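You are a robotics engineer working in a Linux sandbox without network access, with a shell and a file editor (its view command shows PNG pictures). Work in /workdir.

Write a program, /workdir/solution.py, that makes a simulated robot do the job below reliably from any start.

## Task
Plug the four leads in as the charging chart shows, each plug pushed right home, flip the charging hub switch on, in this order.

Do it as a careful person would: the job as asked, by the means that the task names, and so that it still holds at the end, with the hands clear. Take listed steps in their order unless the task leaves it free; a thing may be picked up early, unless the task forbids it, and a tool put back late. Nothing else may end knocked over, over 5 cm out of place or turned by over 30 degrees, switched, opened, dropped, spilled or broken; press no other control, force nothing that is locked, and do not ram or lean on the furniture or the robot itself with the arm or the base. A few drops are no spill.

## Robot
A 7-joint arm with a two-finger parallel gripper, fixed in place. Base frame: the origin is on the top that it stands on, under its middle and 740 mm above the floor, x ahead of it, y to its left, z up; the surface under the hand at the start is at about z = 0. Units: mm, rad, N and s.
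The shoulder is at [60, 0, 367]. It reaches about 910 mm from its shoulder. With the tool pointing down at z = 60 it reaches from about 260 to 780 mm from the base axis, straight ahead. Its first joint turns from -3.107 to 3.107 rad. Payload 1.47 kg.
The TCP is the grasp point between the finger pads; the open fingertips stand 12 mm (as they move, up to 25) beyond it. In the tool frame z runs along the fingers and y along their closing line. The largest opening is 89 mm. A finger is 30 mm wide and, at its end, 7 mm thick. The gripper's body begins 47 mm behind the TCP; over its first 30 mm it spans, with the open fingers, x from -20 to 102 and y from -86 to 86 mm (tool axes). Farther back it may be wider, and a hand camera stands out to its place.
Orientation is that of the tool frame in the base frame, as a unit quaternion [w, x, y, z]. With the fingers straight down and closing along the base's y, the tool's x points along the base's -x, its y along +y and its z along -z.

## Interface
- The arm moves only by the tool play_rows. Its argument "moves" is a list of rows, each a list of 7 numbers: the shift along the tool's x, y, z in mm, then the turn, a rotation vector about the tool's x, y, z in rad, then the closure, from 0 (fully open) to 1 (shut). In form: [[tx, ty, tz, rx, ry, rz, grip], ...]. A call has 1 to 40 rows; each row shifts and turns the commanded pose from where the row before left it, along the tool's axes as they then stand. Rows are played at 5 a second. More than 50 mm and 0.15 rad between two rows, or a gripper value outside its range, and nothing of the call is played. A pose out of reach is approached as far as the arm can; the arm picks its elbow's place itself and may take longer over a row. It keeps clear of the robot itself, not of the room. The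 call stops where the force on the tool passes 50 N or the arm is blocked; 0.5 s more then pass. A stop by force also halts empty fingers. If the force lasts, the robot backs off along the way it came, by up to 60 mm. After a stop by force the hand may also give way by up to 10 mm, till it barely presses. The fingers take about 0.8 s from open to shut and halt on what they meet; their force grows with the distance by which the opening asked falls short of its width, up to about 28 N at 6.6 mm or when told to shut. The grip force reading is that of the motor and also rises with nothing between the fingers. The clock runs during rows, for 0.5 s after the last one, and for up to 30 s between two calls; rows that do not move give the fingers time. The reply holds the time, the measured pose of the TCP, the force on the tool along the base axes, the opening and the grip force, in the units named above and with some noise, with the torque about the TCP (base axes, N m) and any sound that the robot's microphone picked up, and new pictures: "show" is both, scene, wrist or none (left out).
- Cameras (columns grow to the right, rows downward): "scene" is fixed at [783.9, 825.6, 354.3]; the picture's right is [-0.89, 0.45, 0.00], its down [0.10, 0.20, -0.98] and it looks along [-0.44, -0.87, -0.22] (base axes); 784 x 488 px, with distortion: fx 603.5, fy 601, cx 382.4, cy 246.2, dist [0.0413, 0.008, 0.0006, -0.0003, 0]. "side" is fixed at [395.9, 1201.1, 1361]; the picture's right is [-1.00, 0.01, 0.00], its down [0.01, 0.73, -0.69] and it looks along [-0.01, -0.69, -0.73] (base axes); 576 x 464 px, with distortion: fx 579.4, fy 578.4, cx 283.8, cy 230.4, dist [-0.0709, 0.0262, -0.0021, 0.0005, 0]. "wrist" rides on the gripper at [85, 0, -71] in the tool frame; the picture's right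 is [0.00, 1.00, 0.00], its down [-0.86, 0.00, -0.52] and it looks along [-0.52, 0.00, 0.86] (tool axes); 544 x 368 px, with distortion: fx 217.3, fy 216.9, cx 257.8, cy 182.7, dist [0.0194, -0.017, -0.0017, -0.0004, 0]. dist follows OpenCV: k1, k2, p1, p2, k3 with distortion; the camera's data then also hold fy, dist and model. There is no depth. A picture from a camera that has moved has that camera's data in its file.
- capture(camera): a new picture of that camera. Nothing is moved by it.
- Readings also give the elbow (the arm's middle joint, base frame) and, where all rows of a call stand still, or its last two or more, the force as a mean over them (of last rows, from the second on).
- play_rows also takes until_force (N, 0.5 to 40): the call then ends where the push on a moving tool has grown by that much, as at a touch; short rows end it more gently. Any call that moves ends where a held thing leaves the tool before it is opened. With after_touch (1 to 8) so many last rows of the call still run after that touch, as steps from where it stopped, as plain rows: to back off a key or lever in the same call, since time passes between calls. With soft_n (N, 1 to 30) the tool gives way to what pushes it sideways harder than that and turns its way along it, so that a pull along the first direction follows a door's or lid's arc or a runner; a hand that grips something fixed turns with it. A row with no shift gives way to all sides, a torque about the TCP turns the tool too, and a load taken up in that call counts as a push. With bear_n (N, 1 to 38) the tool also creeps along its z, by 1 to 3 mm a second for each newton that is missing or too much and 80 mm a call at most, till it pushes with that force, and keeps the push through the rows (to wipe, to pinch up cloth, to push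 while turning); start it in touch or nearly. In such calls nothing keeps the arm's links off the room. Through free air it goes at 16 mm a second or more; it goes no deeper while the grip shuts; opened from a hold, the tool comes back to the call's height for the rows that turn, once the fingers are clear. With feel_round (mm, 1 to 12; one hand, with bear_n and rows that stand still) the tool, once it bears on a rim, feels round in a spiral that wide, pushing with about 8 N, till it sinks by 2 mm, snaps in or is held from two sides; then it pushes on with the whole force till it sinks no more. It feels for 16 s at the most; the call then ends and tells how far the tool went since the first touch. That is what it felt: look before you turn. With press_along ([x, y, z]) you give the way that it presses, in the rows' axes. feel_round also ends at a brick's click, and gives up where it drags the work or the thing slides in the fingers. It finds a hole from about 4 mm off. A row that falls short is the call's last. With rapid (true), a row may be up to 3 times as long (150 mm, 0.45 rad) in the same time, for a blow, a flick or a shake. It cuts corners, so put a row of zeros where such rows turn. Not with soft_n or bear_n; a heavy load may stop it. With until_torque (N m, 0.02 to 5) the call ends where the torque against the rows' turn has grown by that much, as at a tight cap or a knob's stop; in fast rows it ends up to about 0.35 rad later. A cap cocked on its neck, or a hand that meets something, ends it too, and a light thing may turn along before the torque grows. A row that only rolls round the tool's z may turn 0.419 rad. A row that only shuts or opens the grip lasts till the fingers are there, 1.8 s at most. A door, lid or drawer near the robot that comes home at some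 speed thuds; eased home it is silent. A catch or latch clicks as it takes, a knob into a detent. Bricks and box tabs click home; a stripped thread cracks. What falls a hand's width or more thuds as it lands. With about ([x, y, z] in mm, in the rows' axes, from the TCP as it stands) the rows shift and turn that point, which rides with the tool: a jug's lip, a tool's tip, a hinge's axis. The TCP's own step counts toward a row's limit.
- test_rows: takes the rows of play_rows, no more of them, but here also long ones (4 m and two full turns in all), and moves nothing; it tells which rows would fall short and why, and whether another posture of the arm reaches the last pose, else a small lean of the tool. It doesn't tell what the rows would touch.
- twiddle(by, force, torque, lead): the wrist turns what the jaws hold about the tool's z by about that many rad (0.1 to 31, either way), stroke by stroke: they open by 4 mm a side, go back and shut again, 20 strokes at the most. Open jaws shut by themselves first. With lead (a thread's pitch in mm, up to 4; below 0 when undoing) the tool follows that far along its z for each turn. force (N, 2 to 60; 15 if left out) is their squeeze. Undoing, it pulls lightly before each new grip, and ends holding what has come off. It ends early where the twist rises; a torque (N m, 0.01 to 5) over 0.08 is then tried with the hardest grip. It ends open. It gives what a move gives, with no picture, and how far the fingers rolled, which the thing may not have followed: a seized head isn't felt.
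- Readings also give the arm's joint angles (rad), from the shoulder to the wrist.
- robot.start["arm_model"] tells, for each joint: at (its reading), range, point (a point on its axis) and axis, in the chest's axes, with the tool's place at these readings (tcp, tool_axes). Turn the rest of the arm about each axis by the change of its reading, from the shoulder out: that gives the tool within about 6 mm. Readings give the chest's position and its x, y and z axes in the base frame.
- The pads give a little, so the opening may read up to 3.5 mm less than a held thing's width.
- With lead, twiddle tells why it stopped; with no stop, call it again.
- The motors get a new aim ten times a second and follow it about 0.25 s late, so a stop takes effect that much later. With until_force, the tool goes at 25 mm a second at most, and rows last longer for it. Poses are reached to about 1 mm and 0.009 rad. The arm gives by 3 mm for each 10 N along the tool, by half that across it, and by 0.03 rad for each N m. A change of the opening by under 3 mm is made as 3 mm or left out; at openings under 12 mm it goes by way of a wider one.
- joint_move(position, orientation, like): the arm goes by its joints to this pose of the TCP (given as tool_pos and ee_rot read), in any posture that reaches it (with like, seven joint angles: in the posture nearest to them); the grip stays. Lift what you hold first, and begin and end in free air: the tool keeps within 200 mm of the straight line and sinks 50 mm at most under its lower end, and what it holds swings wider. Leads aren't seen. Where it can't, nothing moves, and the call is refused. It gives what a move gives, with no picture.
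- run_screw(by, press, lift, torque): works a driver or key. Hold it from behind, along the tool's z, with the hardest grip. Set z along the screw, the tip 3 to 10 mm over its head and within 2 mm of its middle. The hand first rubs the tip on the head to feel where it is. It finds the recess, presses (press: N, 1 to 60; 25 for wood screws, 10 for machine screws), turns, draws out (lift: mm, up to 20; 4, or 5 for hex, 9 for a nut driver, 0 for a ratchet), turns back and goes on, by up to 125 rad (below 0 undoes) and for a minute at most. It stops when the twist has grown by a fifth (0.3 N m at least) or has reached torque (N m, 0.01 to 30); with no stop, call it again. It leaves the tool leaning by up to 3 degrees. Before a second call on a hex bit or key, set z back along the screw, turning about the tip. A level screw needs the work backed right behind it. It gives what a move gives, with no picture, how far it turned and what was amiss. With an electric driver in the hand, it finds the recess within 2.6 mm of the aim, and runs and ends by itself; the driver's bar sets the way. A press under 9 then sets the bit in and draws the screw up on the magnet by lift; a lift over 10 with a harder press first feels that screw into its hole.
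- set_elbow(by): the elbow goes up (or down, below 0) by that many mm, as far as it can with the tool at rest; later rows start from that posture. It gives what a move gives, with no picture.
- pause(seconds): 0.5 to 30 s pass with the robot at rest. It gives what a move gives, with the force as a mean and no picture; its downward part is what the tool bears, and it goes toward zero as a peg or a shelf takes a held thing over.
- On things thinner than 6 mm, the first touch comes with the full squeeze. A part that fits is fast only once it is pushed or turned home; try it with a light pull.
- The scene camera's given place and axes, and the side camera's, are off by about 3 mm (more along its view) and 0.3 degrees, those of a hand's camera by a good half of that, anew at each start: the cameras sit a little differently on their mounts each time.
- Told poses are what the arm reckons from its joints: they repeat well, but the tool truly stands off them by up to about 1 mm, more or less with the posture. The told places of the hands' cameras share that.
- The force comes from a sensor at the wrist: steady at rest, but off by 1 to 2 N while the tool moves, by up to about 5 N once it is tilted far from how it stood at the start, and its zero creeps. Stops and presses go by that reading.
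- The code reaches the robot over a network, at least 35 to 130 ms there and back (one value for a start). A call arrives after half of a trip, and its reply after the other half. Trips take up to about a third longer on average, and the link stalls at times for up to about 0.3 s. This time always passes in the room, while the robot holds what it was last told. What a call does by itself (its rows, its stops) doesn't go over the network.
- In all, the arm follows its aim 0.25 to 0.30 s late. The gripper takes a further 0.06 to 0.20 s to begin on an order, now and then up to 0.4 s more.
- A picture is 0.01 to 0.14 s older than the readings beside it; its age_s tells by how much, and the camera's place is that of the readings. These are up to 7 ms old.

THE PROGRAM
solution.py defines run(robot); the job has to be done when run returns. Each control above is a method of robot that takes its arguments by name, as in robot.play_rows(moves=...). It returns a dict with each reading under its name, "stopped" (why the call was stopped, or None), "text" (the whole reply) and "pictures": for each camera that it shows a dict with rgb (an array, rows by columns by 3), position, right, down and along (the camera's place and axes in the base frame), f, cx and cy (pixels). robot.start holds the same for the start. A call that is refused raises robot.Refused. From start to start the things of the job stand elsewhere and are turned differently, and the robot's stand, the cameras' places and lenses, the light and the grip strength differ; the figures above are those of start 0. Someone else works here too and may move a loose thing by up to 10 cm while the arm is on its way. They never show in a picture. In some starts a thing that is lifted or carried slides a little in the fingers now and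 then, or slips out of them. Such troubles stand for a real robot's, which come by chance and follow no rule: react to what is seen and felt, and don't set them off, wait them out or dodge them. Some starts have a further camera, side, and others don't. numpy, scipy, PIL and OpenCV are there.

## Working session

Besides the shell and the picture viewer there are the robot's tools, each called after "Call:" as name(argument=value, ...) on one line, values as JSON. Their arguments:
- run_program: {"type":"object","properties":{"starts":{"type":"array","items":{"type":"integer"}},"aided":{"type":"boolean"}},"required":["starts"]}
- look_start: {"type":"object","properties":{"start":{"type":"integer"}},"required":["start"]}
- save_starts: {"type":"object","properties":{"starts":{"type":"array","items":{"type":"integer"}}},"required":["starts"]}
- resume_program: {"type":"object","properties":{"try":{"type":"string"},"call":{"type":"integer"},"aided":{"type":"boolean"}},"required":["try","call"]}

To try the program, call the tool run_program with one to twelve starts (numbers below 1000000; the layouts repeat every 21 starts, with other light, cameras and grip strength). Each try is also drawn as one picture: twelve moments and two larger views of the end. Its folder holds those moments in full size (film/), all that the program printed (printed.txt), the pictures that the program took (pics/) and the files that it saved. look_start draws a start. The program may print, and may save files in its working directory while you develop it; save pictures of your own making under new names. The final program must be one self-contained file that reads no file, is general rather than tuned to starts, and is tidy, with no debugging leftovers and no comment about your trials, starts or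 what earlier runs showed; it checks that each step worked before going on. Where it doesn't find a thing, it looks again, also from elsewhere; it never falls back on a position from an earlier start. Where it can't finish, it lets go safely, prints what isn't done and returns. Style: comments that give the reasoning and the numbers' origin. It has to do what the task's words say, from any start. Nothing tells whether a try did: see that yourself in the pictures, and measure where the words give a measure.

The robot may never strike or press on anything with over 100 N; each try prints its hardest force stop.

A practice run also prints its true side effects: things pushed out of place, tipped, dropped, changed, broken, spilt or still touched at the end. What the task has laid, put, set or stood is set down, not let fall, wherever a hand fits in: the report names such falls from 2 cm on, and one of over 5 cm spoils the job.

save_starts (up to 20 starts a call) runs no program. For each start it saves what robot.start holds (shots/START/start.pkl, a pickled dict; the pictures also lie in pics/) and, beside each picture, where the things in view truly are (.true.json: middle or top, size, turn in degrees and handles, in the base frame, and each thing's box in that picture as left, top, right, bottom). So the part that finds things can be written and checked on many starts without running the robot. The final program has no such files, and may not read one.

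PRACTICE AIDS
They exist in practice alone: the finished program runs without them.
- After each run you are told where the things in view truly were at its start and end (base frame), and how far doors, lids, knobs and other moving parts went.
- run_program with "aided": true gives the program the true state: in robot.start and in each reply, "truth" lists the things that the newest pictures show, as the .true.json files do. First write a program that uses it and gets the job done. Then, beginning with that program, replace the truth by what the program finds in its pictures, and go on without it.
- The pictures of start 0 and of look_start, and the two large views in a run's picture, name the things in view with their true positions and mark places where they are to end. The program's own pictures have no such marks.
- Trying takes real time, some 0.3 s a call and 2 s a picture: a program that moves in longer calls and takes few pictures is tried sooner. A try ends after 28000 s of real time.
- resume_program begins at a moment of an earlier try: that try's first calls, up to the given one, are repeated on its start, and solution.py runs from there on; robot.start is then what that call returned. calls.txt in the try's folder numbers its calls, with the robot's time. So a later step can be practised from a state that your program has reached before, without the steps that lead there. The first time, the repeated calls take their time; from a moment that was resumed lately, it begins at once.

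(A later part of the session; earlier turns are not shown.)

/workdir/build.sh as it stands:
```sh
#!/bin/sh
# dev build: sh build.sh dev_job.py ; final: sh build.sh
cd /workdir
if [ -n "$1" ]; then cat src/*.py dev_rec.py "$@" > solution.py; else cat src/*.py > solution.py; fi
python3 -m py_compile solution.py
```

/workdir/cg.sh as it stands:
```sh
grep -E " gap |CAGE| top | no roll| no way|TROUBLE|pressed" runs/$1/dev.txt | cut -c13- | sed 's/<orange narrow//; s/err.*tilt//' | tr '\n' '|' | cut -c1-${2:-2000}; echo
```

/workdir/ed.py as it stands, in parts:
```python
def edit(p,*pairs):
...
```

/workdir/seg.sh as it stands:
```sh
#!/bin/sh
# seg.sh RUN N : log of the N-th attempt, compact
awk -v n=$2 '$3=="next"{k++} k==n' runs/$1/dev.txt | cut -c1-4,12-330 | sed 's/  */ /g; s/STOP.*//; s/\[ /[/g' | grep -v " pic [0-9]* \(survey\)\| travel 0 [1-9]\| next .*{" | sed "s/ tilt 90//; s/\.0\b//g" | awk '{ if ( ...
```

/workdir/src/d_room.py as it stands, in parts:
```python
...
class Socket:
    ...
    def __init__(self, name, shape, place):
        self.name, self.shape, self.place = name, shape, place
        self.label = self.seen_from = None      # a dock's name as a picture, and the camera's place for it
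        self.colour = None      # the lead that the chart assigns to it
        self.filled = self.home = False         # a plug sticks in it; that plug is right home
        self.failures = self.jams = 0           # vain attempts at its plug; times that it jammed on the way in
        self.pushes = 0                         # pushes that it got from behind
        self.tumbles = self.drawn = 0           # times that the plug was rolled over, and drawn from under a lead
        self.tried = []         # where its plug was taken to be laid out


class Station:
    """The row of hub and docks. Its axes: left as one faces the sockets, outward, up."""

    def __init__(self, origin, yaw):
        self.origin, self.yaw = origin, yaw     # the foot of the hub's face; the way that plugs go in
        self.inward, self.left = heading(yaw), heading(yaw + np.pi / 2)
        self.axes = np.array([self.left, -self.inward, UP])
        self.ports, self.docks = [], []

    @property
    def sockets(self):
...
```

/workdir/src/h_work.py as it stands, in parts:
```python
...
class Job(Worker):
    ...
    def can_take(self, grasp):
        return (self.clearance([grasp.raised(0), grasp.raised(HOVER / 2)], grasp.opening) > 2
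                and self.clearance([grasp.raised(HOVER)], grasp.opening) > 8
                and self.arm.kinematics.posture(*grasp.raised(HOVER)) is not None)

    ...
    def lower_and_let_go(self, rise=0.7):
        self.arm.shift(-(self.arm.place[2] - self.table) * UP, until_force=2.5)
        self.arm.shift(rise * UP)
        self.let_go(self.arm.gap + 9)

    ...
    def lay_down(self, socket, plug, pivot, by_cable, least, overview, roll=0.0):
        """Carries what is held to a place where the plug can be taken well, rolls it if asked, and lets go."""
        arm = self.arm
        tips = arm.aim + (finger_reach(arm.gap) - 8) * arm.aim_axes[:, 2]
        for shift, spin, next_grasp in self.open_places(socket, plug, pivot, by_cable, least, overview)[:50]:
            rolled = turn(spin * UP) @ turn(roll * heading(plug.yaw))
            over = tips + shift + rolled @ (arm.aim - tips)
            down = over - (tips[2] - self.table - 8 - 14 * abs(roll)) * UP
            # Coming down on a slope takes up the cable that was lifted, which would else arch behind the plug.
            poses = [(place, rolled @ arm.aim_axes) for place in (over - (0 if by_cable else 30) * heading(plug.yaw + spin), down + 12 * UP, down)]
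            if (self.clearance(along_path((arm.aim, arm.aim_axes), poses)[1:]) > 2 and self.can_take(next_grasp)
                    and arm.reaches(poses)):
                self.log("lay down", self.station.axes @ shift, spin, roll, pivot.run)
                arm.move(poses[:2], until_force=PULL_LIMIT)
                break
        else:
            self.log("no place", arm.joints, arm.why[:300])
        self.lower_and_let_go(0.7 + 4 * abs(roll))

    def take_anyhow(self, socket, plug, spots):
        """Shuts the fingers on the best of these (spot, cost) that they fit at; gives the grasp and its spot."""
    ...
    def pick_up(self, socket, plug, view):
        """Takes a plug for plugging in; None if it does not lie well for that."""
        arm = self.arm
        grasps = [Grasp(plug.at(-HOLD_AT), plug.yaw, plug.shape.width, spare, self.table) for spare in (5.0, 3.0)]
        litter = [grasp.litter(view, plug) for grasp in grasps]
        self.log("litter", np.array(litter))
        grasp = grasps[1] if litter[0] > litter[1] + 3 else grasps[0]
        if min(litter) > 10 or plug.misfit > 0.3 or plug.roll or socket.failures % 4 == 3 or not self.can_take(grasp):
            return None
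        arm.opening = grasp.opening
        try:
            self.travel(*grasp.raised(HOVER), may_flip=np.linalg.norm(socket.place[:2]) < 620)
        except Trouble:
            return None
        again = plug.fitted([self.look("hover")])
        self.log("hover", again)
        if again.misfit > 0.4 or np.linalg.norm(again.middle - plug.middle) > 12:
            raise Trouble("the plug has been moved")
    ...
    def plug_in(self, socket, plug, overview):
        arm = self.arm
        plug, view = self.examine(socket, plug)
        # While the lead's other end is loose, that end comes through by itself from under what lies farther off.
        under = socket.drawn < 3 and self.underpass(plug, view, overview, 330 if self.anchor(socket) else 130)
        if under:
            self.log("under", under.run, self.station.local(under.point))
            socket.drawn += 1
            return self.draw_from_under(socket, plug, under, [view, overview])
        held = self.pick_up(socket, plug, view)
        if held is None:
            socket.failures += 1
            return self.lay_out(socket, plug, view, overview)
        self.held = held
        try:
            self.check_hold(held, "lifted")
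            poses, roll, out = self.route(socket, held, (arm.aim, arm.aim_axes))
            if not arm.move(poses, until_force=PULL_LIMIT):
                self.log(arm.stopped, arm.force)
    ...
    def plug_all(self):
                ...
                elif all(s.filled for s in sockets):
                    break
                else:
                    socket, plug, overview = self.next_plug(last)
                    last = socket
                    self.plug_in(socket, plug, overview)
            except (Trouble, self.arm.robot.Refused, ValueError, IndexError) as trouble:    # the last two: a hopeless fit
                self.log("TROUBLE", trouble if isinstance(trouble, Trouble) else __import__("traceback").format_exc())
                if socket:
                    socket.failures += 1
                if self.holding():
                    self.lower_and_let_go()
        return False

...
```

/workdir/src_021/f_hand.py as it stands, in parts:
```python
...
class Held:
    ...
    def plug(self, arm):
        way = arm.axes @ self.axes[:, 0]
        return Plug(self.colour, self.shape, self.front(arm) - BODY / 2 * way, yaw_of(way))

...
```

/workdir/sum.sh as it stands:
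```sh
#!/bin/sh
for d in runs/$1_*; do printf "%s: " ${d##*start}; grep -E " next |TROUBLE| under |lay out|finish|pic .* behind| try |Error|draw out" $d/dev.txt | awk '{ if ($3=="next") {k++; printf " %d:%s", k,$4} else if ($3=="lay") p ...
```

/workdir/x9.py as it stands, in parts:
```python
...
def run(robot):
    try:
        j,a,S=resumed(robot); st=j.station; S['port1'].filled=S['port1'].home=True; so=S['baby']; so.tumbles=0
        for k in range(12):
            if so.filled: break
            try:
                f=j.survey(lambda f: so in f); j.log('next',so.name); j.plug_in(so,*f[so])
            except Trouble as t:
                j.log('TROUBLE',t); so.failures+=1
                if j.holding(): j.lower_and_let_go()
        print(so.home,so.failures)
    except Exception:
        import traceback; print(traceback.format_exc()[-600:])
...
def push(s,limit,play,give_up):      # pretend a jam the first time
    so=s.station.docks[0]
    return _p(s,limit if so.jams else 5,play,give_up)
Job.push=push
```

Call:
resume_program(try="025_start13", call=256, aided=true)

```text
start 13: the program ran to its end; ended at 884 s after 352 calls; force stops 0; side effects: none; picture: runs/028_start13/film.png
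truly, at the start (base frame, mm): teal lead middle [621.0, 177.0, 3.0]; teal wide plug middle [537.0, 79.0, 5.0], turned 150.0 degrees; teal round plug middle [574.0, 55.0, 6.0], turned 150.0 degrees; orange lead middle [322.0, -24.0, 2.0]; orange wide plug middle [351.0, 103.0, 5.0], turned -22.0 degrees; orange narrow plug middle [391.0, 86.0, 5.0], turned -22.0 degrees; purple lead middle [569.0, 239.0, 3.0]; purple wide plug middle [439.0, 226.0, 5.0], turned 104.0 degrees; purple round plug middle [452.0, 181.0, 6.0], turned 103.0 degrees; red lead middle [402.0, -141.0, 21.0]; red wide plug middle [419.0, -22.0, 5.0], turned -21.0 degrees; red narrow plug middle [460.0, -39.0, 5.0], turned -21.0 degrees; charging hub switch middle [557.0, -76.0, 56.0], turned to -0.0 degrees (shut 0.0, open 20.0)
truly, at the end (base frame, mm): teal lead middle [619.0, 177.0, 3.0]; teal wide plug middle [537.0, 79.0, 5.0], turned 150.0 degrees; teal round plug middle [572.0, 53.0, 6.0], turned 150.0 degrees; orange lead middle [595.0, 209.0, 17.0]; orange wide plug middle [599.0, 53.0, 29.0], turned -138.0 degrees; orange narrow plug middle [711.0, 171.0, 19.0], turned 49.0 degrees; purple lead middle [569.0, 242.0, 3.0]; purple wide plug middle [440.0, 227.0, 5.0], turned 113.0 degrees; purple round plug middle [452.0, 181.0, 6.0], turned 104.0 degrees; red lead middle [402.0, -141.0, 21.0]; red wide plug middle [419.0, -22.0, 5.0], turned -21.0 degrees; red narrow plug middle [460.0, -39.0, 5.0], turned -21.0 degrees; charging hub switch middle [557.0, -76.0, 56.0], turned to -0.0 degrees (shut 0.0, open 20.0); charging chart middle [781.0, -114.0, 133.0], turned -135.0 degrees
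truly, parts that move: charging hub switch turns from 0 (shut) to 20 (open) degrees: -0 at the start, -0 to -0 on the way, -0 at the end
False 5
```

```bash
cd /workdir && sh sum.sh 028; sh cg.sh 028_start13 3000; grep -E " true |try |slide|taken|HARD" runs/028_start13/dev.txt | cut -c13- | tr '\n' '|'
```

```text
13:  1:baby(L14) 2:baby(L14) 3:baby(L14) 4:baby(L14) 5:baby.............[its socket] 6:baby.......B-B-
 | False 5   880.5
top  [328. 132.] yaw 44 mis 0.22 |  90 z [0.0, 16.0]>|gap 16.7|top  [290. 149.] yaw 34 mis 0.17 |  90 z [0.0, 16.0]>|gap 16.3|top  [212.  60.] yaw -19 mis 0.17 |  82 z [-1.0, 21.0]>|gap 16.0|top  [-26. 165.] yaw -107 mis 0.09 |  90 z [0.0, 9.0]>|gap 14.1|top  [-23. 239.] yaw -152 mis 0.12 |  90 z [0.0, 9.0]>|gap 14.1 0.0 0.0|TROUBLE the tip did not find its socket|top  [-22. 139.] yaw -123 mis 0.12 |  86 z [0.0, 12.0]>|gap 14.1 2.16 0.0|pressed 14.1 24 0.3|

true [0.15 0.47 -0.46] 0 UPSIDE|slide [-1.0 -1.0] 14.1|true [0.4 -0.06 -0.33] 0 UPSIDE|slide [-1.0 -2.0] 14.1|try 0 0 30.81|try 0 2 30.82|try 0 -2 30.73|try -1.8 1 30.71|try 1.8 1 30.85|try -1.8 -1 30.63|try 1.8 -1 30.74|try 0 4 30.76|try -1.8 3 30.81|try 1.8 3 30.81|try 0 -4 30.84|try -1.8 -3 30.59|try 1.8 -3 30.83|true [0.67 -0.03 -0.11] 0 UPSIDE|slide [0.0 1.0] 14.1|true [0.82 0.32 0.62] 0 UPSIDE|slide [1.0 -1.0] 14.1|try 0 0 30.88|try 0 2 30.82|try 0 -2 30.97|try -1.8 1 30.7|try 1.8 1 31.07|try -1.8 -1 30.66|try 1.8 -1 30.9|taken out 0.0 |
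```

```bash
cd /workdir && for n in 1 2 3 4; do sh seg.sh 028_start13 $n | sed 's/stereo.*litter/litter/; s/top <orange narrow//' | cut -c1-420; done
```

```text
| next baby #12 |  [328. 132.] yaw 44 mis 0.22 | err [34. -0.9 -3.5] z [0, 16]> #13 | litter [17.7 17.7] | lay out 15.080835 14 6 | touch [0.11 -0.56 -0.42] [0.2 0.5 0.3] | gap 16.7 | lay down [-43.7 106.4 0] 0.08 0 193 
| next baby #15 |  [290. 149.] yaw 34 mis 0.17 | err [33.9 -0.5 -3.4] z [0, 16]> #16 | litter [13.2 13.2] | lay out 13.2 14 21 | touch [-0.55 0.23 -0.34] [0.3 0.2 0.7] | gap 16.3 | lay down [-81.5 -81.1 0] -1.02 0.7 193 
| next baby #18 |  [212. 60.] yaw -19 mis 0.17 | err [34.4 2.4 -5.2] tilt 82 z [-1, 21]> #19 #20 | litter [109.5 92.5] | lay out 16.31 14 1.85 | touch [-0.46 0.26 -0.55] [0.2 -0.6 0.1] | gap 16 | lay down [-258.4 107.9 0] -1.74 -0.7 193 
| next baby #22 |  [-26. 165.] yaw -107 mis 0.09 | err [33.9 0.6 -0.1] z [0, 9]> #23 #24 | litter [1.57 1.57] | lay out 1.57 14 21 | touch [-0.93 -0.45 -0.85] [0.4 0.6 0.3] | gap 14.1 | lay down [0.2 70 0] -1.43 0 103 
```

```bash
cd /workdir && python3 - <<'E'
from ed import edit
edit('src/h_work.py',
("        if min(litter) > 10 or plug.misfit > 0.3 or plug.roll or socket.failures % 4 == 3 or not self.can_take(grasp):\n            return None\n",
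"        bearable = 25 if socket.tumbles else 10     # a plug that lies cornerwise shows beyond its outline\n        if min(litter) > bearable or plug.misfit > 0.3 or plug.roll or not self.can_take(grasp):\n            return None\n"),
("        held = self.pick_up(socket, plug, view)\n        if held is None:","        held = None if socket.balks % 3 == 2 else self.pick_up(socket, plug, view)     # twice in vain: lay it elsewhere\n        if held is None:"),
("        self.lower_and_let_go(0.7 + 4 * abs(roll))\n","        self.lower_and_let_go(0.7 + 4 * abs(roll))\n        socket.balks = 0\n"),
("                if socket:\n                    socket.failures += 1\n","                if socket:\n                    socket.failures += 1\n                    socket.balks += 1\n"))
edit('src/d_room.py',(("        self.failures = self.jams","\n\nclass Station"),'''        self.failures = 0       # vain attempts at its plug
        self.balks = 0          # those since the plug was last laid down
        self.pushes = 0         # pushes that it got from behind
        self.jams = 0           # times that it jammed on the way in
        self.tumbles = 0        # times that it was found on edge or cornerwise
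        self.drawn = 0          # times that it was drawn from under another lead
        self.tried = []         # where it was taken to be laid out
'''))
E
sed -i 's/return _p(s,limit if so.jams else 5,play,give_up)/return _p(s,limit if so.jams else 11.5 if limit<30 else 3,play,give_up)/; s/so.tumbles=0/so.tumbles=1/' x9.py; sh build.sh dev_job.py x9.py
```

```text
(no output)
```

Call:
resume_program(try="025_start13", call=256, aided=true)

```text
start 13: the program ran to its end; ended at 662 s after 176 calls; force stops 0; side effects: none; picture: runs/029_start13/film.png
truly, at the start (base frame, mm): teal lead middle [621.0, 177.0, 3.0]; teal wide plug middle [537.0, 79.0, 5.0], turned 150.0 degrees; teal round plug middle [574.0, 55.0, 6.0], turned 150.0 degrees; orange lead middle [322.0, -24.0, 2.0]; orange wide plug middle [351.0, 103.0, 5.0], turned -22.0 degrees; orange narrow plug middle [391.0, 86.0, 5.0], turned -22.0 degrees; purple lead middle [569.0, 239.0, 3.0]; purple wide plug middle [439.0, 226.0, 5.0], turned 104.0 degrees; purple round plug middle [452.0, 181.0, 6.0], turned 103.0 degrees; red lead middle [402.0, -141.0, 21.0]; red wide plug middle [419.0, -22.0, 5.0], turned -21.0 degrees; red narrow plug middle [460.0, -39.0, 5.0], turned -21.0 degrees; charging hub switch middle [557.0, -76.0, 56.0], turned to -0.0 degrees (shut 0.0, open 20.0)
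truly, at the end (base frame, mm): teal lead middle [619.0, 177.0, 3.0]; teal wide plug middle [537.0, 79.0, 5.0], turned 150.0 degrees; teal round plug middle [573.0, 53.0, 6.0], turned 149.0 degrees; orange lead middle [591.0, 206.0, 25.0]; orange wide plug middle [598.0, 52.0, 29.0], turned -135.0 degrees; orange narrow plug middle [714.0, 170.0, 30.0], turned 45.0 degrees; purple lead middle [569.0, 241.0, 3.0]; purple wide plug middle [440.0, 226.0, 5.0], turned 111.0 degrees; purple round plug middle [452.0, 181.0, 6.0], turned 104.0 degrees; red lead middle [402.0, -141.0, 21.0]; red wide plug middle [419.0, -22.0, 5.0], turned -21.0 degrees; red narrow plug middle [460.0, -39.0, 5.0], turned -21.0 degrees; charging hub switch middle [557.0, -76.0, 56.0], turned to -0.0 degrees (shut 0.0, open 20.0); charging chart middle [781.0, -114.0, 133.0], turned -135.0 degrees; cable tie box middle [1133.0, 197.0, 20.0], turned -130.0 degrees
truly, parts that move: charging hub switch turns from 0 (shut) to 20 (open) degrees: -0 at the start, -0 to -0 on the way, -0 at the end
True 1
```

```bash
cd /workdir && sh sum.sh 029; sh cg.sh 029_start13 3000; grep -E " true |slide|taken|HARD" runs/029_start13/dev.txt | cut -c13- | tr '\n' '|'
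```

```text
13:  1:baby(L14) 2:baby.B-B- 3:baby.+
 | True 1   658.8
top  [328. 134.] yaw 44 mis 0.21 |  90 z [0.0, 16.0]>|gap 16.7|top  [337. 107.] yaw 32 mis 0.22 |  90 z [0.0, 15.0]>|gap 14.8 0.0 0.0|gap 15.2 4.0 0.0|pressed 14.1 24 0.0|top  [-18. 142.] yaw -125 mis 0.12 |  88 z [0.0, 11.0]>|gap 14.1 0.0 0.0|

true [-1.67 -0.04 0.56] 0 UPSIDE|slide [0.0 -1.0] 14.1|true [-0.91 -0.65 0.78] 0 UPSIDE|slide [-1.0 -4.0] 14.1|taken out 14.1 |true [1.3 0.09 -0.28] 2 UPSIDE|slide [-2.0 0.0] 14.1|true [1.78 -0.09 -0.46] 0 UPSIDE|slide [0.0 -2.0] 14.1|
```

```bash
cd /workdir; sh build.sh dev_job.py; cp -r src src_030
```

```text
(no output)
```

Call:
run_program(starts=[64,65,68,69,70,71,76,78,79,80,82,83], aided=true)

```text
start 64: the program ran to its end; ended at 663 s after 477 calls; force stops 0; side effects: none; picture: runs/030_start64/film.png
truly, at the start (base frame, mm): teal lead middle [715.0, 208.0, 2.0]; teal wide plug middle [594.0, 178.0, 5.0], turned 102.0 degrees; teal round plug middle [603.0, 135.0, 6.0], turned 102.0 degrees; orange lead middle [298.0, 31.0, 2.0]; orange wide plug middle [375.0, 136.0, 5.0], turned -46.0 degrees; orange narrow plug middle [405.0, 103.0, 5.0], turned -46.0 degrees; purple lead middle [618.0, 318.0, 2.0]; purple wide plug middle [520.0, 232.0, 5.0], turned 141.0 degrees; purple round plug middle [553.0, 204.0, 6.0], turned 141.0 degrees; red lead middle [384.0, -110.0, 2.0]; red wide plug middle [455.0, -1.0, 5.0], turned -43.0 degrees; red narrow plug middle [486.0, -32.0, 5.0], turned -43.0 degrees; charging hub switch middle [557.0, -76.0, 56.0], turned to -0.0 degrees (shut 0.0, open 20.0)
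truly, at the end (base frame, mm): teal lead middle [614.0, 202.0, 12.0]; teal wide plug middle [570.0, 24.0, 30.0], turned -136.0 degrees; teal round plug middle [792.0, 247.0, 30.0], turned -134.0 degrees; orange lead middle [604.0, 182.0, 13.0]; orange wide plug middle [599.0, 52.0, 30.0], turned -136.0 degrees; orange narrow plug middle [714.0, 170.0, 30.0], turned -135.0 degrees; purple lead middle [379.0, -14.0, 14.0]; purple wide plug middle [514.0, -33.0, 30.0], turned -135.0 degrees; purple round plug middle [397.0, -150.0, 30.0], turned -135.0 degrees; red lead middle [359.0, -51.0, 14.0]; red wide plug middle [540.0, -5.0, 30.0], turned -131.0 degrees; red narrow plug middle [318.0, -226.0, 31.0], turned -136.0 degrees; charging hub switch middle [557.0, -76.0, 56.0], turned to 20.0 degrees (shut 0.0, open 20.0); charging chart middle [725.0, -148.0, 133.0], turned -135.0 degrees
truly, parts that move: charging hub switch turns from 0 (shut) to 20 (open) degrees: -0 at the start, -0 to 20 on the way, 20 at the end
True [] 2

start 65: the program ran to its end; ended at 561 s after 450 calls; force stops 0; side effects: none; picture: runs/030_start65/film.png
truly, at the start (base frame, mm): teal lead middle [664.0, 332.0, 2.0]; teal wide plug middle [594.0, 222.0, 5.0], turned 157.0 degrees; teal round plug middle [635.0, 205.0, 6.0], turned 157.0 degrees; orange lead middle [231.0, 27.0, 2.0]; orange wide plug middle [309.0, 131.0, 5.0], turned -47.0 degrees; orange narrow plug middle [338.0, 99.0, 5.0], turned -47.0 degrees; purple lead middle [574.0, 361.0, 2.0]; purple wide plug middle [461.0, 295.0, 5.0], turned 130.0 degrees; purple round plug middle [489.0, 261.0, 6.0], turned 130.0 degrees; red lead middle [361.0, -53.0, 2.0]; red wide plug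 middle [415.0, 66.0, 5.0], turned -34.0 degrees; red narrow plug middle [451.0, 40.0, 5.0], turned -34.0 degrees; charging hub switch middle [557.0, -6.0, 56.0], turned to -0.0 degrees (shut 0.0, open 20.0)
truly, at the end (base frame, mm): teal lead middle [614.0, 273.0, 13.0]; teal wide plug middle [570.0, 95.0, 30.0], turned -136.0 degrees; teal round plug middle [793.0, 317.0, 30.0], turned -134.0 degrees; orange lead middle [580.0, 258.0, 17.0]; orange wide plug middle [599.0, 123.0, 30.0], turned -136.0 degrees; orange narrow plug middle [714.0, 240.0, 30.0], turned -134.0 degrees; purple lead middle [379.0, 58.0, 14.0]; purple wide plug middle [514.0, 38.0, 30.0], turned -134.0 degrees; purple round plug middle [397.0, -79.0, 30.0], turned -135.0 degrees; red lead middle [363.0, 23.0, 13.0]; red wide plug middle [542.0, 66.0, 30.0], turned -134.0 degrees; red narrow plug middle [319.0, -155.0, 30.0], turned -136.0 degrees; charging hub switch middle [557.0, -5.0, 56.0], turned to 20.0 degrees (shut 0.0, open 20.0); charging chart middle [779.0, -30.0, 133.0], turned -133.0 degrees
truly, parts that move: charging hub switch turns from 0 (shut) to 20 (open) degrees: -0 at the start, -0 to 20 on the way, 20 at the end
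True [] 1

start 68: the program ran to its end; ended at 924 s after 767 calls; force stops 1, the hardest at 50 N; side effects: none; picture: runs/030_start68/film.png
truly, at the start (base frame, mm): teal lead middle [535.0, 504.0, 2.0]; teal wide plug middle [489.0, 385.0, 5.0], turned 165.0 degrees; teal round plug middle [530.0, 372.0, 6.0], turned 169.0 degrees; orange lead middle [335.0, 253.0, 7.0]; orange wide plug middle [449.0, 320.0, 5.0], turned -82.0 degrees; orange narrow plug middle [454.0, 276.0, 5.0], turned -82.0 degrees; purple lead middle [457.0, 523.0, 2.0]; purple wide plug middle [365.0, 429.0, 5.0], turned 135.0 degrees; purple round plug middle [396.0, 410.0, 6.0], turned 148.0 degrees; red lead middle [277.0, 182.0, 2.0]; red wide plug middle [357.0, 285.0, 5.0], turned -47.0 degrees; red narrow plug middle [386.0, 252.0, 5.0], turned -47.0 degrees; charging hub switch middle [487.0, 136.0, 56.0], turned to -0.0 degrees (shut 0.0, open 20.0)
truly, at the end (base frame, mm): teal lead middle [544.0, 414.0, 12.0]; teal wide plug middle [500.0, 236.0, 30.0], turned -136.0 degrees; teal round plug middle [722.0, 458.0, 30.0], turned -134.0 degrees; orange lead middle [507.0, 380.0, 12.0]; orange wide plug middle [527.0, 264.0, 29.0], turned -134.0 degrees; orange narrow plug middle [643.0, 382.0, 30.0], turned -133.0 degrees; purple lead middle [315.0, 215.0, 21.0]; purple wide plug middle [443.0, 179.0, 30.0], turned 45.0 degrees; purple round plug middle [326.0, 63.0, 30.0], turned -135.0 degrees; red lead middle [292.0, 165.0, 13.0]; red wide plug middle [471.0, 208.0, 30.0], turned -135.0 degrees; red narrow plug middle [248.0, -13.0, 29.0], turned -138.0 degrees; charging hub switch middle [486.0, 136.0, 56.0], turned to 20.0 degrees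 (shut 0.0, open 20.0); charging chart middle [723.0, 130.0, 133.0], turned -136.0 degrees
truly, parts that move: charging hub switch turns from 0 (shut) to 20 (open) degrees: -0 at the start, -0 to 20 on the way, 20 at the end
True [] 30

start 69: the program ran to its end; ended at 596 s after 452 calls; force stops 0; side effects: none; picture: runs/030_start69/film.png
truly, at the start (base frame, mm): teal lead middle [753.0, 218.0, 2.0]; teal wide plug middle [646.0, 157.0, 5.0], turned 116.0 degrees; teal round plug middle [665.0, 117.0, 6.0], turned 116.0 degrees; orange lead middle [350.0, 146.0, 2.0]; orange wide plug middle [453.0, 226.0, 5.0], turned -62.0 degrees; orange narrow plug middle [473.0, 186.0, 5.0], turned -62.0 degrees; purple lead middle [586.0, 245.0, 2.0]; purple wide plug middle [513.0, 137.0, 5.0], turned 155.0 degrees; purple round plug middle [552.0, 119.0, 6.0], turned 155.0 degrees; red lead middle [311.0, -79.0, 2.0]; red wide plug middle [431.0, -30.0, 5.0], turned -77.0 degrees; red narrow plug middle [440.0, -73.0, 5.0], turned -77.0 degrees; charging hub switch middle [593.0, -41.0, 56.0], turned to -0.0 degrees (shut 0.0, open 20.0)
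truly, at the end (base frame, mm): teal lead middle [650.0, 236.0, 12.0]; teal wide plug middle [606.0, 60.0, 30.0], turned -136.0 degrees; teal round plug middle [828.0, 282.0, 30.0], turned -134.0 degrees; orange lead middle [613.0, 223.0, 15.0]; orange wide plug middle [634.0, 88.0, 30.0], turned -136.0 degrees; orange narrow plug middle [750.0, 205.0, 31.0], turned -135.0 degrees; purple lead middle [413.0, 21.0, 14.0]; purple wide plug middle [548.0, 3.0, 30.0], turned -133.0 degrees; purple round plug middle [433.0, -114.0, 30.0], turned -135.0 degrees; red lead middle [398.0, -13.0, 14.0]; red wide plug middle [577.0, 31.0, 30.0], turned -134.0 degrees; red narrow plug middle [354.0, -191.0, 30.0], turned -135.0 degrees; charging hub switch middle [592.0, -41.0, 56.0], turned to 20.0 degrees (shut 0.0, open 20.0); charging chart middle [842.0, -46.0, 133.0], turned -137.0 degrees
truly, parts that move: charging hub switch turns from 0 (shut) to 20 (open) degrees: -0 at the start, -0 to 20 on the way, 20 at the end
True [] 3

start 70: the program ran to its end; ended at 968 s after 678 calls; force stops 1, the hardest at 88 N; side effects: none; picture: runs/030_start70/film.png
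truly, at the start (base frame, mm): teal lead middle [752.0, 239.0, 2.0]; teal wide plug middle [643.0, 174.0, 5.0], turned 126.0 degrees; teal round plug middle [669.0, 138.0, 6.0], turned 126.0 degrees; orange lead middle [272.0, 46.0, 2.0]; orange wide plug middle [359.0, 143.0, 5.0], turned -52.0 degrees; orange narrow plug middle [385.0, 108.0, 5.0], turned -52.0 degrees; purple lead middle [620.0, 239.0, 2.0]; purple wide plug middle [493.0, 207.0, 5.0], turned 114.0 degrees; purple round plug middle [511.0, 167.0, 6.0], turned 114.0 degrees; red lead middle [316.0, -93.0, 2.0]; red wide plug middle [428.0, -25.0, 5.0], turned -68.0 degrees; red narrow plug middle [443.0, -66.0, 5.0], turned -68.0 degrees; charging hub switch middle [557.0, -76.0, 56.0], turned to -0.0 degrees (shut 0.0, open 20.0); charging chart middle [738.0, -157.0, 133.0], turned -133.0 degrees
truly, at the end (base frame, mm): teal lead middle [612.0, 204.0, 13.0]; teal wide plug middle [570.0, 24.0, 30.0], turned -136.0 degrees; teal round plug middle [793.0, 246.0, 30.0], turned -133.0 degrees; orange lead middle [579.0, 187.0, 14.0]; orange wide plug middle [599.0, 52.0, 30.0], turned -136.0 degrees; orange narrow plug middle [714.0, 169.0, 30.0], turned -133.0 degrees; purple lead middle [390.0, -111.0, 14.0]; purple wide plug middle [514.0, -33.0, 30.0], turned -134.0 degrees; purple round plug middle [397.0, -150.0, 30.0], turned -135.0 degrees; red lead middle [360.0, -53.0, 11.0]; red wide plug middle [541.0, -5.0, 30.0], turned -133.0 degrees; red narrow plug middle [319.0, -226.0, 31.0], turned -136.0 degrees; charging hub switch middle [557.0, -76.0, 56.0], turned to 20.0 degrees (shut 0.0, open 20.0); charging chart middle [738.0, -157.0, 133.0], turned -133.0 degrees
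truly, parts that move: charging hub switch turns from 0 (shut) to 20 (open) degrees: -0 at the start, -0 to 20 on the way, 20 at the end
True [] 7

start 71: the program ran to its end; ended at 639 s after 515 calls; force stops 0; side effects: none; picture: runs/030_start71/film.png
truly, at the start (base frame, mm): teal lead middle [620.0, 221.0, 2.0]; teal wide plug middle [543.0, 112.0, 5.0], turned 165.0 degrees; teal round plug middle [586.0, 101.0, 6.0], turned 165.0 degrees; orange lead middle [293.0, 28.0, 2.0]; orange wide plug middle [375.0, 129.0, 5.0], turned -49.0 degrees; orange narrow plug middle [403.0, 96.0, 5.0], turned -49.0 degrees; purple lead middle [632.0, 329.0, 2.0]; purple wide plug middle [533.0, 244.0, 5.0], turned 141.0 degrees; purple round plug middle [567.0, 216.0, 6.0], turned 141.0 degrees; red lead middle [371.0, -24.0, 2.0]; red wide plug middle [488.0, 33.0, 5.0], turned -74.0 degrees; red narrow plug middle [499.0, -10.0, 5.0], turned -74.0 degrees; charging hub switch middle [593.0, -41.0, 56.0], turned to -0.0 degrees (shut 0.0, open 20.0); charging chart middle [741.0, -147.0, 133.0], turned -132.0 degrees
truly, at the end (base frame, mm): teal lead middle [641.0, 219.0, 12.0]; teal wide plug middle [605.0, 60.0, 29.0], turned -134.0 degrees; teal round plug middle [827.0, 282.0, 30.0], turned -132.0 degrees; orange lead middle [632.0, 225.0, 15.0]; orange wide plug middle [634.0, 88.0, 30.0], turned -136.0 degrees; orange narrow plug middle [750.0, 205.0, 30.0], turned -135.0 degrees; purple lead middle [395.0, 15.0, 23.0]; purple wide plug middle [549.0, 3.0, 30.0], turned -135.0 degrees; purple round plug middle [432.0, -114.0, 29.0], turned 45.0 degrees; red lead middle [398.0, -13.0, 14.0]; red wide plug middle [577.0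, 31.0, 30.0], turned -134.0 degrees; red narrow plug middle [354.0, -191.0, 30.0], turned -136.0 degrees; charging hub switch middle [592.0, -41.0, 56.0], turned to 20.0 degrees (shut 0.0, open 20.0); charging chart middle [741.0, -147.0, 133.0], turned -132.0 degrees
truly, parts that move: charging hub switch turns from 0 (shut) to 20 (open) degrees: -0 at the start, -0 to 20 on the way, 20 at the end
True [] 4

start 76: the program ran to its end; ended at 1376 s after 993 calls; force stops 0; side effects: none; picture: runs/030_start76/film.png
truly, at the start (base frame, mm): teal lead middle [621.0, 177.0, 3.0]; teal wide plug middle [537.0, 79.0, 5.0], turned 150.0 degrees; teal round plug middle [574.0, 55.0, 6.0], turned 150.0 degrees; orange lead middle [322.0, -24.0, 2.0]; orange wide plug middle [351.0, 103.0, 5.0], turned -22.0 degrees; orange narrow plug middle [391.0, 86.0, 5.0], turned -22.0 degrees; purple lead middle [569.0, 239.0, 3.0]; purple wide plug middle [439.0, 226.0, 5.0], turned 104.0 degrees; purple round plug middle [452.0, 181.0, 6.0], turned 103.0 degrees; red lead middle [402.0, -141.0, 21.0]; red wide plug middle [419.0, -22.0, 5.0], turned -21.0 degrees; red narrow plug middle [460.0, -39.0, 5.0], turned -21.0 degrees; charging hub switch middle [557.0, -76.0, 56.0], turned to -0.0 degrees (shut 0.0, open 20.0)
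truly, at the end (base frame, mm): teal lead middle [667.0, 173.0, 15.0]; teal wide plug middle [570.0, 24.0, 30.0], turned -136.0 degrees; teal round plug middle [793.0, 247.0, 31.0], turned -135.0 degrees; orange lead middle [553.0, 117.0, 15.0]; orange wide plug middle [597.0, 52.0, 30.0], turned -131.0 degrees; orange narrow plug middle [712.0, 169.0, 30.0], turned -129.0 degrees; purple lead middle [367.0, -47.0, 20.0]; purple wide plug middle [512.0, -33.0, 30.0], turned -131.0 degrees; purple round plug middle [397.0, -149.0, 30.0], turned -131.0 degrees; red lead middle [356.0, -52.0, 20.0]; red wide plug middle [540.0, -5.0, 30.0], turned -130.0 degrees; red narrow plug middle [318.0, -226.0, 30.0], turned -136.0 degrees; charging hub switch middle [557.0, -76.0, 56.0], turned to 20.0 degrees (shut 0.0, open 20.0); charging chart middle [781.0, -114.0, 133.0], turned -135.0 degrees
truly, parts that move: charging hub switch turns from 0 (shut) to 20 (open) degrees: -0 at the start, -0 to 20 on the way, 20 at the end
True [] 24

start 78: the program ran to its end; ended at 669 s after 498 calls; force stops 0; side effects: none; picture: runs/030_start78/film.png
truly, at the start (base frame, mm): teal lead middle [672.0, 291.0, 2.0]; teal wide plug middle [560.0, 225.0, 5.0], turned 131.0 degrees; teal round plug middle [589.0, 191.0, 6.0], turned 131.0 degrees; orange lead middle [374.0, 87.0, 2.0]; orange wide plug middle [455.0, 183.0, 5.0], turned -42.0 degrees; orange narrow plug middle [487.0, 153.0, 5.0], turned -42.0 degrees; purple lead middle [597.0, 338.0, 2.0]; purple wide plug middle [478.0, 286.0, 5.0], turned 124.0 degrees; purple round plug middle [502.0, 249.0, 6.0], turned 124.0 degrees; red lead middle [321.0, -11.0, 2.0]; red wide plug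 middle [422.0, 71.0, 5.0], turned -61.0 degrees; red narrow plug middle [443.0, 32.0, 5.0], turned -61.0 degrees; charging hub switch middle [522.0, -41.0, 56.0], turned to -0.0 degrees (shut 0.0, open 20.0); charging chart middle [694.0, -130.0, 133.0], turned -134.0 degrees
truly, at the end (base frame, mm): teal lead middle [579.0, 239.0, 13.0]; teal wide plug middle [535.0, 60.0, 30.0], turned -136.0 degrees; teal round plug middle [757.0, 282.0, 30.0], turned -134.0 degrees; orange lead middle [579.0, 212.0, 11.0]; orange wide plug middle [563.0, 88.0, 30.0], turned -136.0 degrees; orange narrow plug middle [679.0, 205.0, 30.0], turned -135.0 degrees; purple lead middle [338.0, 4.0, 14.0]; purple wide plug middle [478.0, 2.0, 30.0], turned -134.0 degrees; purple round plug middle [362.0, -114.0, 30.0], turned -135.0 degrees; red lead middle [325.0, -14.0, 13.0]; red wide plug middle [505.0, 30.0, 30.0], turned -131.0 degrees; red narrow plug middle [283.0, -191.0, 30.0], turned -136.0 degrees; charging hub switch middle [522.0, -41.0, 56.0], turned to 20.0 degrees (shut 0.0, open 20.0); charging chart middle [694.0, -130.0, 133.0], turned -134.0 degrees
truly, parts that move: charging hub switch turns from 0 (shut) to 20 (open) degrees: -0 at the start, -0 to 20 on the way, 20 at the end
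True [] 3

start 79: the program ran to its end; ended at 720 s after 544 calls; force stops 0; side effects: none; picture: runs/030_start79/film.png
truly, at the start (base frame, mm): teal lead middle [720.0, 281.0, 2.0]; teal wide plug middle [612.0, 208.0, 5.0], turned 134.0 degrees; teal round plug middle [642.0, 176.0, 6.0], turned 134.0 degrees; orange lead middle [220.0, -63.0, 2.0]; orange wide plug middle [260.0, 61.0, 5.0], turned -28.0 degrees; orange narrow plug middle [299.0, 40.0, 5.0], turned -28.0 degrees; purple lead middle [509.0, 346.0, 2.0]; purple wide plug middle [409.0, 263.0, 5.0], turned 140.0 degrees; purple round plug middle [442.0, 234.0, 6.0], turned 140.0 degrees; red lead middle [378.0, -22.0, 2.0]; red wide plug middle [407.0, 105.0, 5.0], turned -22.0 degrees; red narrow plug middle [447.0, 87.0, 5.0], turned -22.0 degrees; charging hub switch middle [522.0, -41.0, 56.0], turned to -0.0 degrees (shut 0.0, open 20.0)
truly, at the end (base frame, mm): teal lead middle [608.0, 225.0, 16.0]; teal wide plug middle [535.0, 60.0, 30.0], turned -136.0 degrees; teal round plug middle [758.0, 282.0, 30.0], turned -135.0 degrees; orange lead middle [573.0, 241.0, 20.0]; orange wide plug middle [564.0, 88.0, 30.0], turned -137.0 degrees; orange narrow plug middle [679.0, 206.0, 31.0], turned -136.0 degrees; purple lead middle [343.0, 23.0, 13.0]; purple wide plug middle [478.0, 3.0, 29.0], turned -134.0 degrees; purple round plug middle [362.0, -114.0, 29.0], turned -135.0 degrees; red lead middle [326.0, -14.0, 13.0]; red wide plug middle [506.0, 31.0, 30.0], turned -134.0 degrees; red narrow plug middle [283.0, -191.0, 30.0], turned -136.0 degrees; charging hub switch middle [522.0, -41.0, 56.0], turned to 20.0 degrees (shut 0.0, open 20.0);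 charging chart middle [657.0, -174.0, 133.0], turned -136.0 degrees
truly, parts that move: charging hub switch turns from 0 (shut) to 20 (open) degrees: -0 at the start, -0 to 20 on the way, 20 at the end
True [] 4

start 80: the program ran to its end; ended at 878 s after 717 calls; force stops 0; side effects: none; picture: runs/030_start80/film.png
truly, at the start (base frame, mm): teal lead middle [574.0, 291.0, 4.0]; teal wide plug middle [491.0, 183.0, 5.0], turned 149.0 degrees; teal round plug middle [542.0, 171.0, 6.0], turned 150.0 degrees; orange lead middle [218.0, -11.0, 2.0]; orange wide plug middle [276.0, 105.0, 5.0], turned -36.0 degrees; orange narrow plug middle [311.0, 79.0, 5.0], turned -36.0 degrees; purple lead middle [559.0, 285.0, 3.0]; purple wide plug middle [436.0, 250.0, 5.0], turned 123.0 degrees; purple round plug middle [452.0, 205.0, 6.0], turned 115.0 degrees; red lead middle [251.0, -120.0, 2.0]; red wide plug middle [344.0, -28.0, 5.0], turned -55.0 degrees; red narrow plug middle [368.0, -65.0, 5.0], turned -55.0 degrees; charging hub switch middle [522.0, -41.0, 56.0], turned to -0.0 degrees (shut 0.0, open 20.0)
truly, at the end (base frame, mm): teal lead middle [584.0, 247.0, 13.0]; teal wide plug middle [535.0, 61.0, 30.0], turned -139.0 degrees; teal round plug middle [757.0, 282.0, 30.0], turned -134.0 degrees; orange lead middle [635.0, 209.0, 14.0]; orange wide plug middle [563.0, 88.0, 30.0], turned -136.0 degrees; orange narrow plug middle [679.0, 205.0, 30.0], turned -134.0 degrees; purple lead middle [353.0, 16.0, 11.0]; purple wide plug middle [478.0, 2.0, 30.0], turned -134.0 degrees; purple round plug middle [361.0, -113.0, 30.0], turned -134.0 degrees; red lead middle [325.0, -23.0, 11.0]; red wide plug middle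 [506.0, 31.0, 30.0], turned -133.0 degrees; red narrow plug middle [283.0, -191.0, 30.0], turned -136.0 degrees; charging hub switch middle [522.0, -41.0, 56.0], turned to 20.0 degrees (shut 0.0, open 20.0); charging chart middle [728.0, -95.0, 133.0], turned -133.0 degrees
truly, parts that move: charging hub switch turns from 0 (shut) to 20 (open) degrees: -0 at the start, -0 to 20 on the way, 20 at the end
True [] 9

start 82: the program ran to its end; ended at 797 s after 582 calls; force stops 0; side effects: none; picture: runs/030_start82/film.png
truly, at the start (base frame, mm): teal lead middle [672.0, 309.0, 2.0]; teal wide plug middle [560.0, 241.0, 5.0], turned 131.0 degrees; teal round plug middle [589.0, 208.0, 6.0], turned 131.0 degrees; orange lead middle [394.0, 52.0, 2.0]; orange wide plug middle [420.0, 180.0, 5.0], turned -21.0 degrees; orange narrow plug middle [460.0, 163.0, 5.0], turned -21.0 degrees; purple lead middle [366.0, 384.0, 2.0]; purple wide plug middle [310.0, 266.0, 5.0], turned 164.0 degrees; purple round plug middle [352.0, 254.0, 6.0], turned 164.0 degrees; red lead middle [273.0, -70.0, 2.0]; red wide plug middle [287.0, 60.0, 5.0], turned -16.0 degrees; red narrow plug middle [329.0, 47.0, 5.0], turned -16.0 degrees; charging hub switch middle [487.0, -6.0, 56.0], turned to -0.0 degrees (shut 0.0, open 20.0); charging chart middle [663.0, -104.0, 133.0], turned -136.0 degrees
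truly, at the end (base frame, mm): teal lead middle [543.0, 274.0, 14.0]; teal wide plug middle [500.0, 95.0, 30.0], turned -136.0 degrees; teal round plug middle [722.0, 317.0, 31.0], turned -134.0 degrees; orange lead middle [513.0, 259.0, 16.0]; orange wide plug middle [528.0, 124.0, 30.0], turned -136.0 degrees; orange narrow plug middle [644.0, 240.0, 30.0], turned -135.0 degrees; purple lead middle [306.0, 58.0, 15.0]; purple wide plug middle [442.0, 38.0, 30.0], turned -132.0 degrees; purple round plug middle [326.0, -78.0, 30.0], turned -135.0 degrees; red lead middle [292.0, 23.0, 13.0]; red wide plug middle [471.0, 66.0, 30.0], turned -135.0 degrees; red narrow plug middle [248.0, -155.0, 30.0], turned -137.0 degrees; charging hub switch middle [486.0, -5.0, 56.0], turned to 20.0 degrees (shut 0.0, open 20.0); charging chart middle [663.0, -104.0, 133.0], turned -136.0 degrees
truly, parts that move: charging hub switch turns from 0 (shut) to 20 (open) degrees: -0 at the start, -0 to 20 on the way, 20 at the end
True [] 3

start 83: the program ran to its end; ended at 814 s after 650 calls; force stops 0; side effects: none; picture: runs/030_start83/film.png
truly, at the start (base frame, mm): teal lead middle [550.0, 387.0, 2.0]; teal wide plug middle [506.0, 265.0, 5.0], turned 170.0 degrees; teal round plug middle [549.0, 257.0, 6.0], turned 170.0 degrees; orange lead middle [191.0, 167.0, 3.0]; orange wide plug middle [261.0, 276.0, 5.0], turned -42.0 degrees; orange narrow plug middle [292.0, 246.0, 5.0], turned -46.0 degrees; purple lead middle [420.0, 406.0, 2.0]; purple wide plug middle [322.0, 321.0, 5.0], turned 141.0 degrees; purple round plug middle [356.0, 293.0, 6.0], turned 141.0 degrees; red lead middle [255.0, 135.0, 3.0]; red wide plug middle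 [380.0, 178.0, 5.0], turned -75.0 degrees; red narrow plug middle [382.0, 134.0, 5.0], turned -82.0 degrees; charging hub switch middle [487.0, 65.0, 56.0], turned to -0.0 degrees (shut 0.0, open 20.0)
truly, at the end (base frame, mm): teal lead middle [544.0, 345.0, 13.0]; teal wide plug middle [500.0, 166.0, 30.0], turned -138.0 degrees; teal round plug middle [722.0, 388.0, 30.0], turned -134.0 degrees; orange lead middle [597.0, 313.0, 19.0]; orange wide plug middle [528.0, 194.0, 30.0], turned -136.0 degrees; orange narrow plug middle [643.0, 311.0, 31.0], turned -134.0 degrees; purple lead middle [314.0, 130.0, 15.0]; purple wide plug middle [443.0, 108.0, 30.0], turned -134.0 degrees; purple round plug middle [326.0, -8.0, 30.0], turned -135.0 degrees; red lead middle [292.0, 96.0, 12.0]; red wide plug middle [471.0, 137.0, 30.0], turned -134.0 degrees; red narrow plug middle [248.0, -84.0, 30.0], turned -137.0 degrees; charging hub switch middle [486.0, 65.0, 56.0], turned to 20.0 degrees (shut 0.0, open 20.0); charging chart middle [660.0, -23.0, 133.0], turned -135.0 degrees
truly, parts that move: charging hub switch turns from 0 (shut) to 20 (open) degrees: -0 at the start, -0 to 20 on the way, 20 at the end
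True [] 6
```

```bash
cd /workdir; sh sum.sh 030 330; grep -H -E "HARD|Error" runs/030_*/dev.txt | cut -c10-190 | head
```

```text
64:  1:port3.+ 2:face(L14) 3:face.+ 4:port2.+ 5:tooth.+ 6:port1.+ 7:baby(L14)(d) 8:baby.+ 9:port4(U63)(L4) 10:port4.+ 11:night.+
 | True [] 2   663.2
65:  1:port2.+ 2:tooth.+ 3:port3.+ 4:face(L4)(d) 5:face.+ 6:port1.+ 7:baby(U43)(L4) 8:baby.+ 9:port4.+ 10:night.+
 | True [] 1   561.4
68:  1:port2.+ 2:tooth.+ 3:baby(d).+ 4:port1(L17) 5:port1.+ 6:port4(L4)[on something] 7:port4(L4)[on something] 8:port4(L17)[on something] 9:night(L11)[on something] 10:night(L11)[on something] 11:night(L11)[on something] 12:face(L14) 13:face.+ 14:port3.+ 15:port4(L4)[caught nothing] 16:night(L11)[on something] 17:port4(L10)[on some
 | True [] 30   924.2
69:  1:port2.+ 2:tooth(d).+ 3:port3.+ 4:face(L14) 5:face.+ 6:port4.+ 7:night(L4)(d) 8:night.+ 9:port1.+ 10:baby(L4)(d) 11:baby.+
 | True [] 3   595.4
70:  1:port2.+ 2:tooth.+ 3:port3.+ 4:face(L14) 5:face(L14) 6:face(L14) 7:face(L4) 8:face.+ 9:port1.+ 10:baby(L4)(d) 11:baby(L14) 12:baby.+ 13:port4(L4)(d) 14:port4..B+ 15:night(U153)(L4) 16:night.+
 | True [] 7   967.6
71:  1:port3.+ 2:face.+ 3:tooth.+ 4:port2.+ 5:port4.+ 6:night(L11) 7:night(U43)(L4) 8:night.+ 9:port1(L17) 10:port1.+ 11:baby(L14)(d) 12:baby(L14)(d) 13:baby.+
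 | True [] 4   639.1
76:  1:port3.+ 2:face(L14) 3:face.+ 4:tooth(L11) 5:port2.+ 6:tooth.+ 7:port1.+ 8:baby.+ 9:port4.+ 10:night(U163)(L4)[caught nothing] 11:night(U163)(L4) 12:night[been moved] 13:night[been moved] 14:night(L11) 15:night[the plug] 16:night[the plug] 17:night(L4)[caught nothing] 18:night(L11)(d) 19:night(U43)(L4) 20:night(L4)[on somethin
 | True [] 24  1375.7
78:  1:port2.+ 2:tooth.+ 3:face.+ 4:port3(L4) 5:port3.+ 6:baby(L14)(d) 7:port1.+ 8:baby.+ 9:port4(L4)(d) 10:port4.+ 11:night(U63)(L4) 12:night.+
 | True [] 3   668.8
79:  1:port2.+ 2:tooth(L4) 3:tooth.+ 4:face.+ 5:port3.+ 6:port1(L17)(L17) 7:port1.+ 8:baby(L4)(d) 9:baby(U63)(L4) 10:baby(L14)(d) 11:baby.B+ 12:port4.+ 13:night(d).+
 | True [] 4   719.8
80:  1:port3.+ 2:face(L4) 3:face(L4)(d) 4:face.+ 5:port2.+ 6:tooth.+ 7:port4(U93)(L4) 8:night(U93)(L4) 9:port4(L17)(d) 10:port4.B+ 11:night(L11)[on something] 12:night(U33)(L4) 13:night.+ 14:port1(L17) 15:port1.+ 16:baby(L4)[on something] 17:baby(L14)(d) 18:baby...+
 | True [] 9   878.4
82:  1:port2.+ 2:tooth.+ 3:port3.+ 4:face(d).+ 5:port1(U93)(L4) 6:port1(L17) 7:port1.+ 8:baby(L4)(d) 9:baby(L14) 10:baby..B+ 11:port4.+ 12:night.+
 | True [] 3   796.6
83:  1:port2.+ 2:tooth.+ 3:port3.+ 4:face(L14)(d) 5:face(L4) 6:face(L14) 7:face(L14) 8:face.+ 9:port4.+ 10:night(d).+ 11:port1.+ 12:baby(U113)(L4) 13:baby(L14)(d) 14:baby(L14) 15:baby.+
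 | True [] 6   813.5
start68/dev.txt: 125  133.4 HARD play_rows stopped in row 1: the force on the tool passed its limit at 50 N (the readings are from after the stop); the c
start70/dev.txt: 609  878.7 HARD play_rows stopped in row 1: the force on the tool passed its limit at 88 N (the readings are from after the stop); the c
start79/dev.txt: 304  400.5 HARD play_rows stopped in row 3: the arm was blocked (arm near the robot's body); the commanded pose is now the measured one
start82/dev.txt: 143  224.7 HARD joint_move the arm was blocked (arm near the robot's body); the commanded pose is now the measured one
```

```bash
cd /workdir; grep -B6 -A5 HARD runs/030_start70/dev.txt | cut -c1-150; echo; grep -B5 -A4 HARD runs/030_start68/dev.txt | cut -c1-150; echo;  grep -B5 -A3 HARD runs/030_start79/dev.txt | cut -c1-150; echo; grep -B3 -A4 HARD runs/030_start82/dev.txt | cut -c1-150
```

```text
 595  847.8 under 153 [145.1 207.8 2.2]
 595  847.8 lay out 36.62413 4 111.16
 595  847.8 travel 0 1
 600  857.6 touch [-0.36 0.32 -0.65] [0.1 -0.2 0.1] STOP 6: the force on the tool 
 602  860.2 gap 2.3
 606  863.0 lay down [-260.0 0.6 0.0] 0.11 0.0 183
 609  878.7 HARD play_rows stopped in row 1: the force on the tool passed its limit at 88 N (the readings are from after the stop); the c
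 612  883.0 travel 0 1
 614  885.0 pic 99 survey
 614  885.0 next night {'night': -82}
 614  885.0 travel 0 1
 616  886.9 pic 100 top

 119  127.5   push 28.5 [0.1 4.1 0.4] [-0.28 0.0] 
 120  128.3   push 28.3 [-1.7 6.8 1.2] [-0.21 0.0] 
 121  129.1   push 25.7 [0.8 5.5 0.0] [0.0 -0.1] 
 122  129.9   push 23.9 [-0.7 7.4 0.9] [0.22 -0.4] heard: snap
 123  130.7 finish tooth True
 125  133.4 HARD play_rows stopped in row 1: the force on the tool passed its limit at 50 N (the readings are from after the stop); the c
 126  134.4 travel 0 2
 129  137.6 pic 20 survey
 129  137.6 travel 0 1
 131  140.7 pic 21 survey

 301  392.4 pic 50 side
 301  392.4 stereo <orange narrow [-157.  176.] yaw 45 mis 0.07 roll 0 dip -1 up -3.1 | err [-0.6 -0.1 -3.3] tilt 90 z [0.0, 9.0]>
 301  392.4 litter [141.5 134.4]
 301  392.4 lay out 22.56622 4 48.61
 301  392.4 travel 0 1
 304  400.5 HARD play_rows stopped in row 3: the arm was blocked (arm near the robot's body); the commanded pose is now the measured one
 304  400.5 not there [-1.71 0.69 1.52 3.01 -1.47 0.69 0.27] 59 every row is in reach
 305  401.9 travel 80 1
 312  412.0 touch [0.11 1.0 -0.75] [0.4 0.1 0.1] STOP 6: the force on the tool 

 140  220.8 refused [-1.59 0.9 1.23 2.85 1.13 0.73 -0.16] [-1.59 0.96 1.34 2.75 0.9 1.0 -0.43] it found no way there; nothing moved
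 141  220.8 not there [-0.27 0.81 1.08 2.42 2.05 -1.0 0.38] 41 would fall short: row 2, 3 (row 2: the arm would meet the robot's body; short by 70.0 m
 142  222.4 travel 80 2
 143  224.7 HARD joint_move the arm was blocked (arm near the robot's body); the commanded pose is now the measured one
 143  224.7 travel stopped the arm was blocked (arm near the robot's body); the commanded pose is now the measured one
 143  224.7 not there [-0.27 0.81 1.08 2.42 2.05 -1.0 0.38] 97 would fall short: row 2, 3 (row 2: the arm would meet the robot's body; short by 70.0 m
 144  226.0 travel 110 1
 146  228.3 pic 21 top
```

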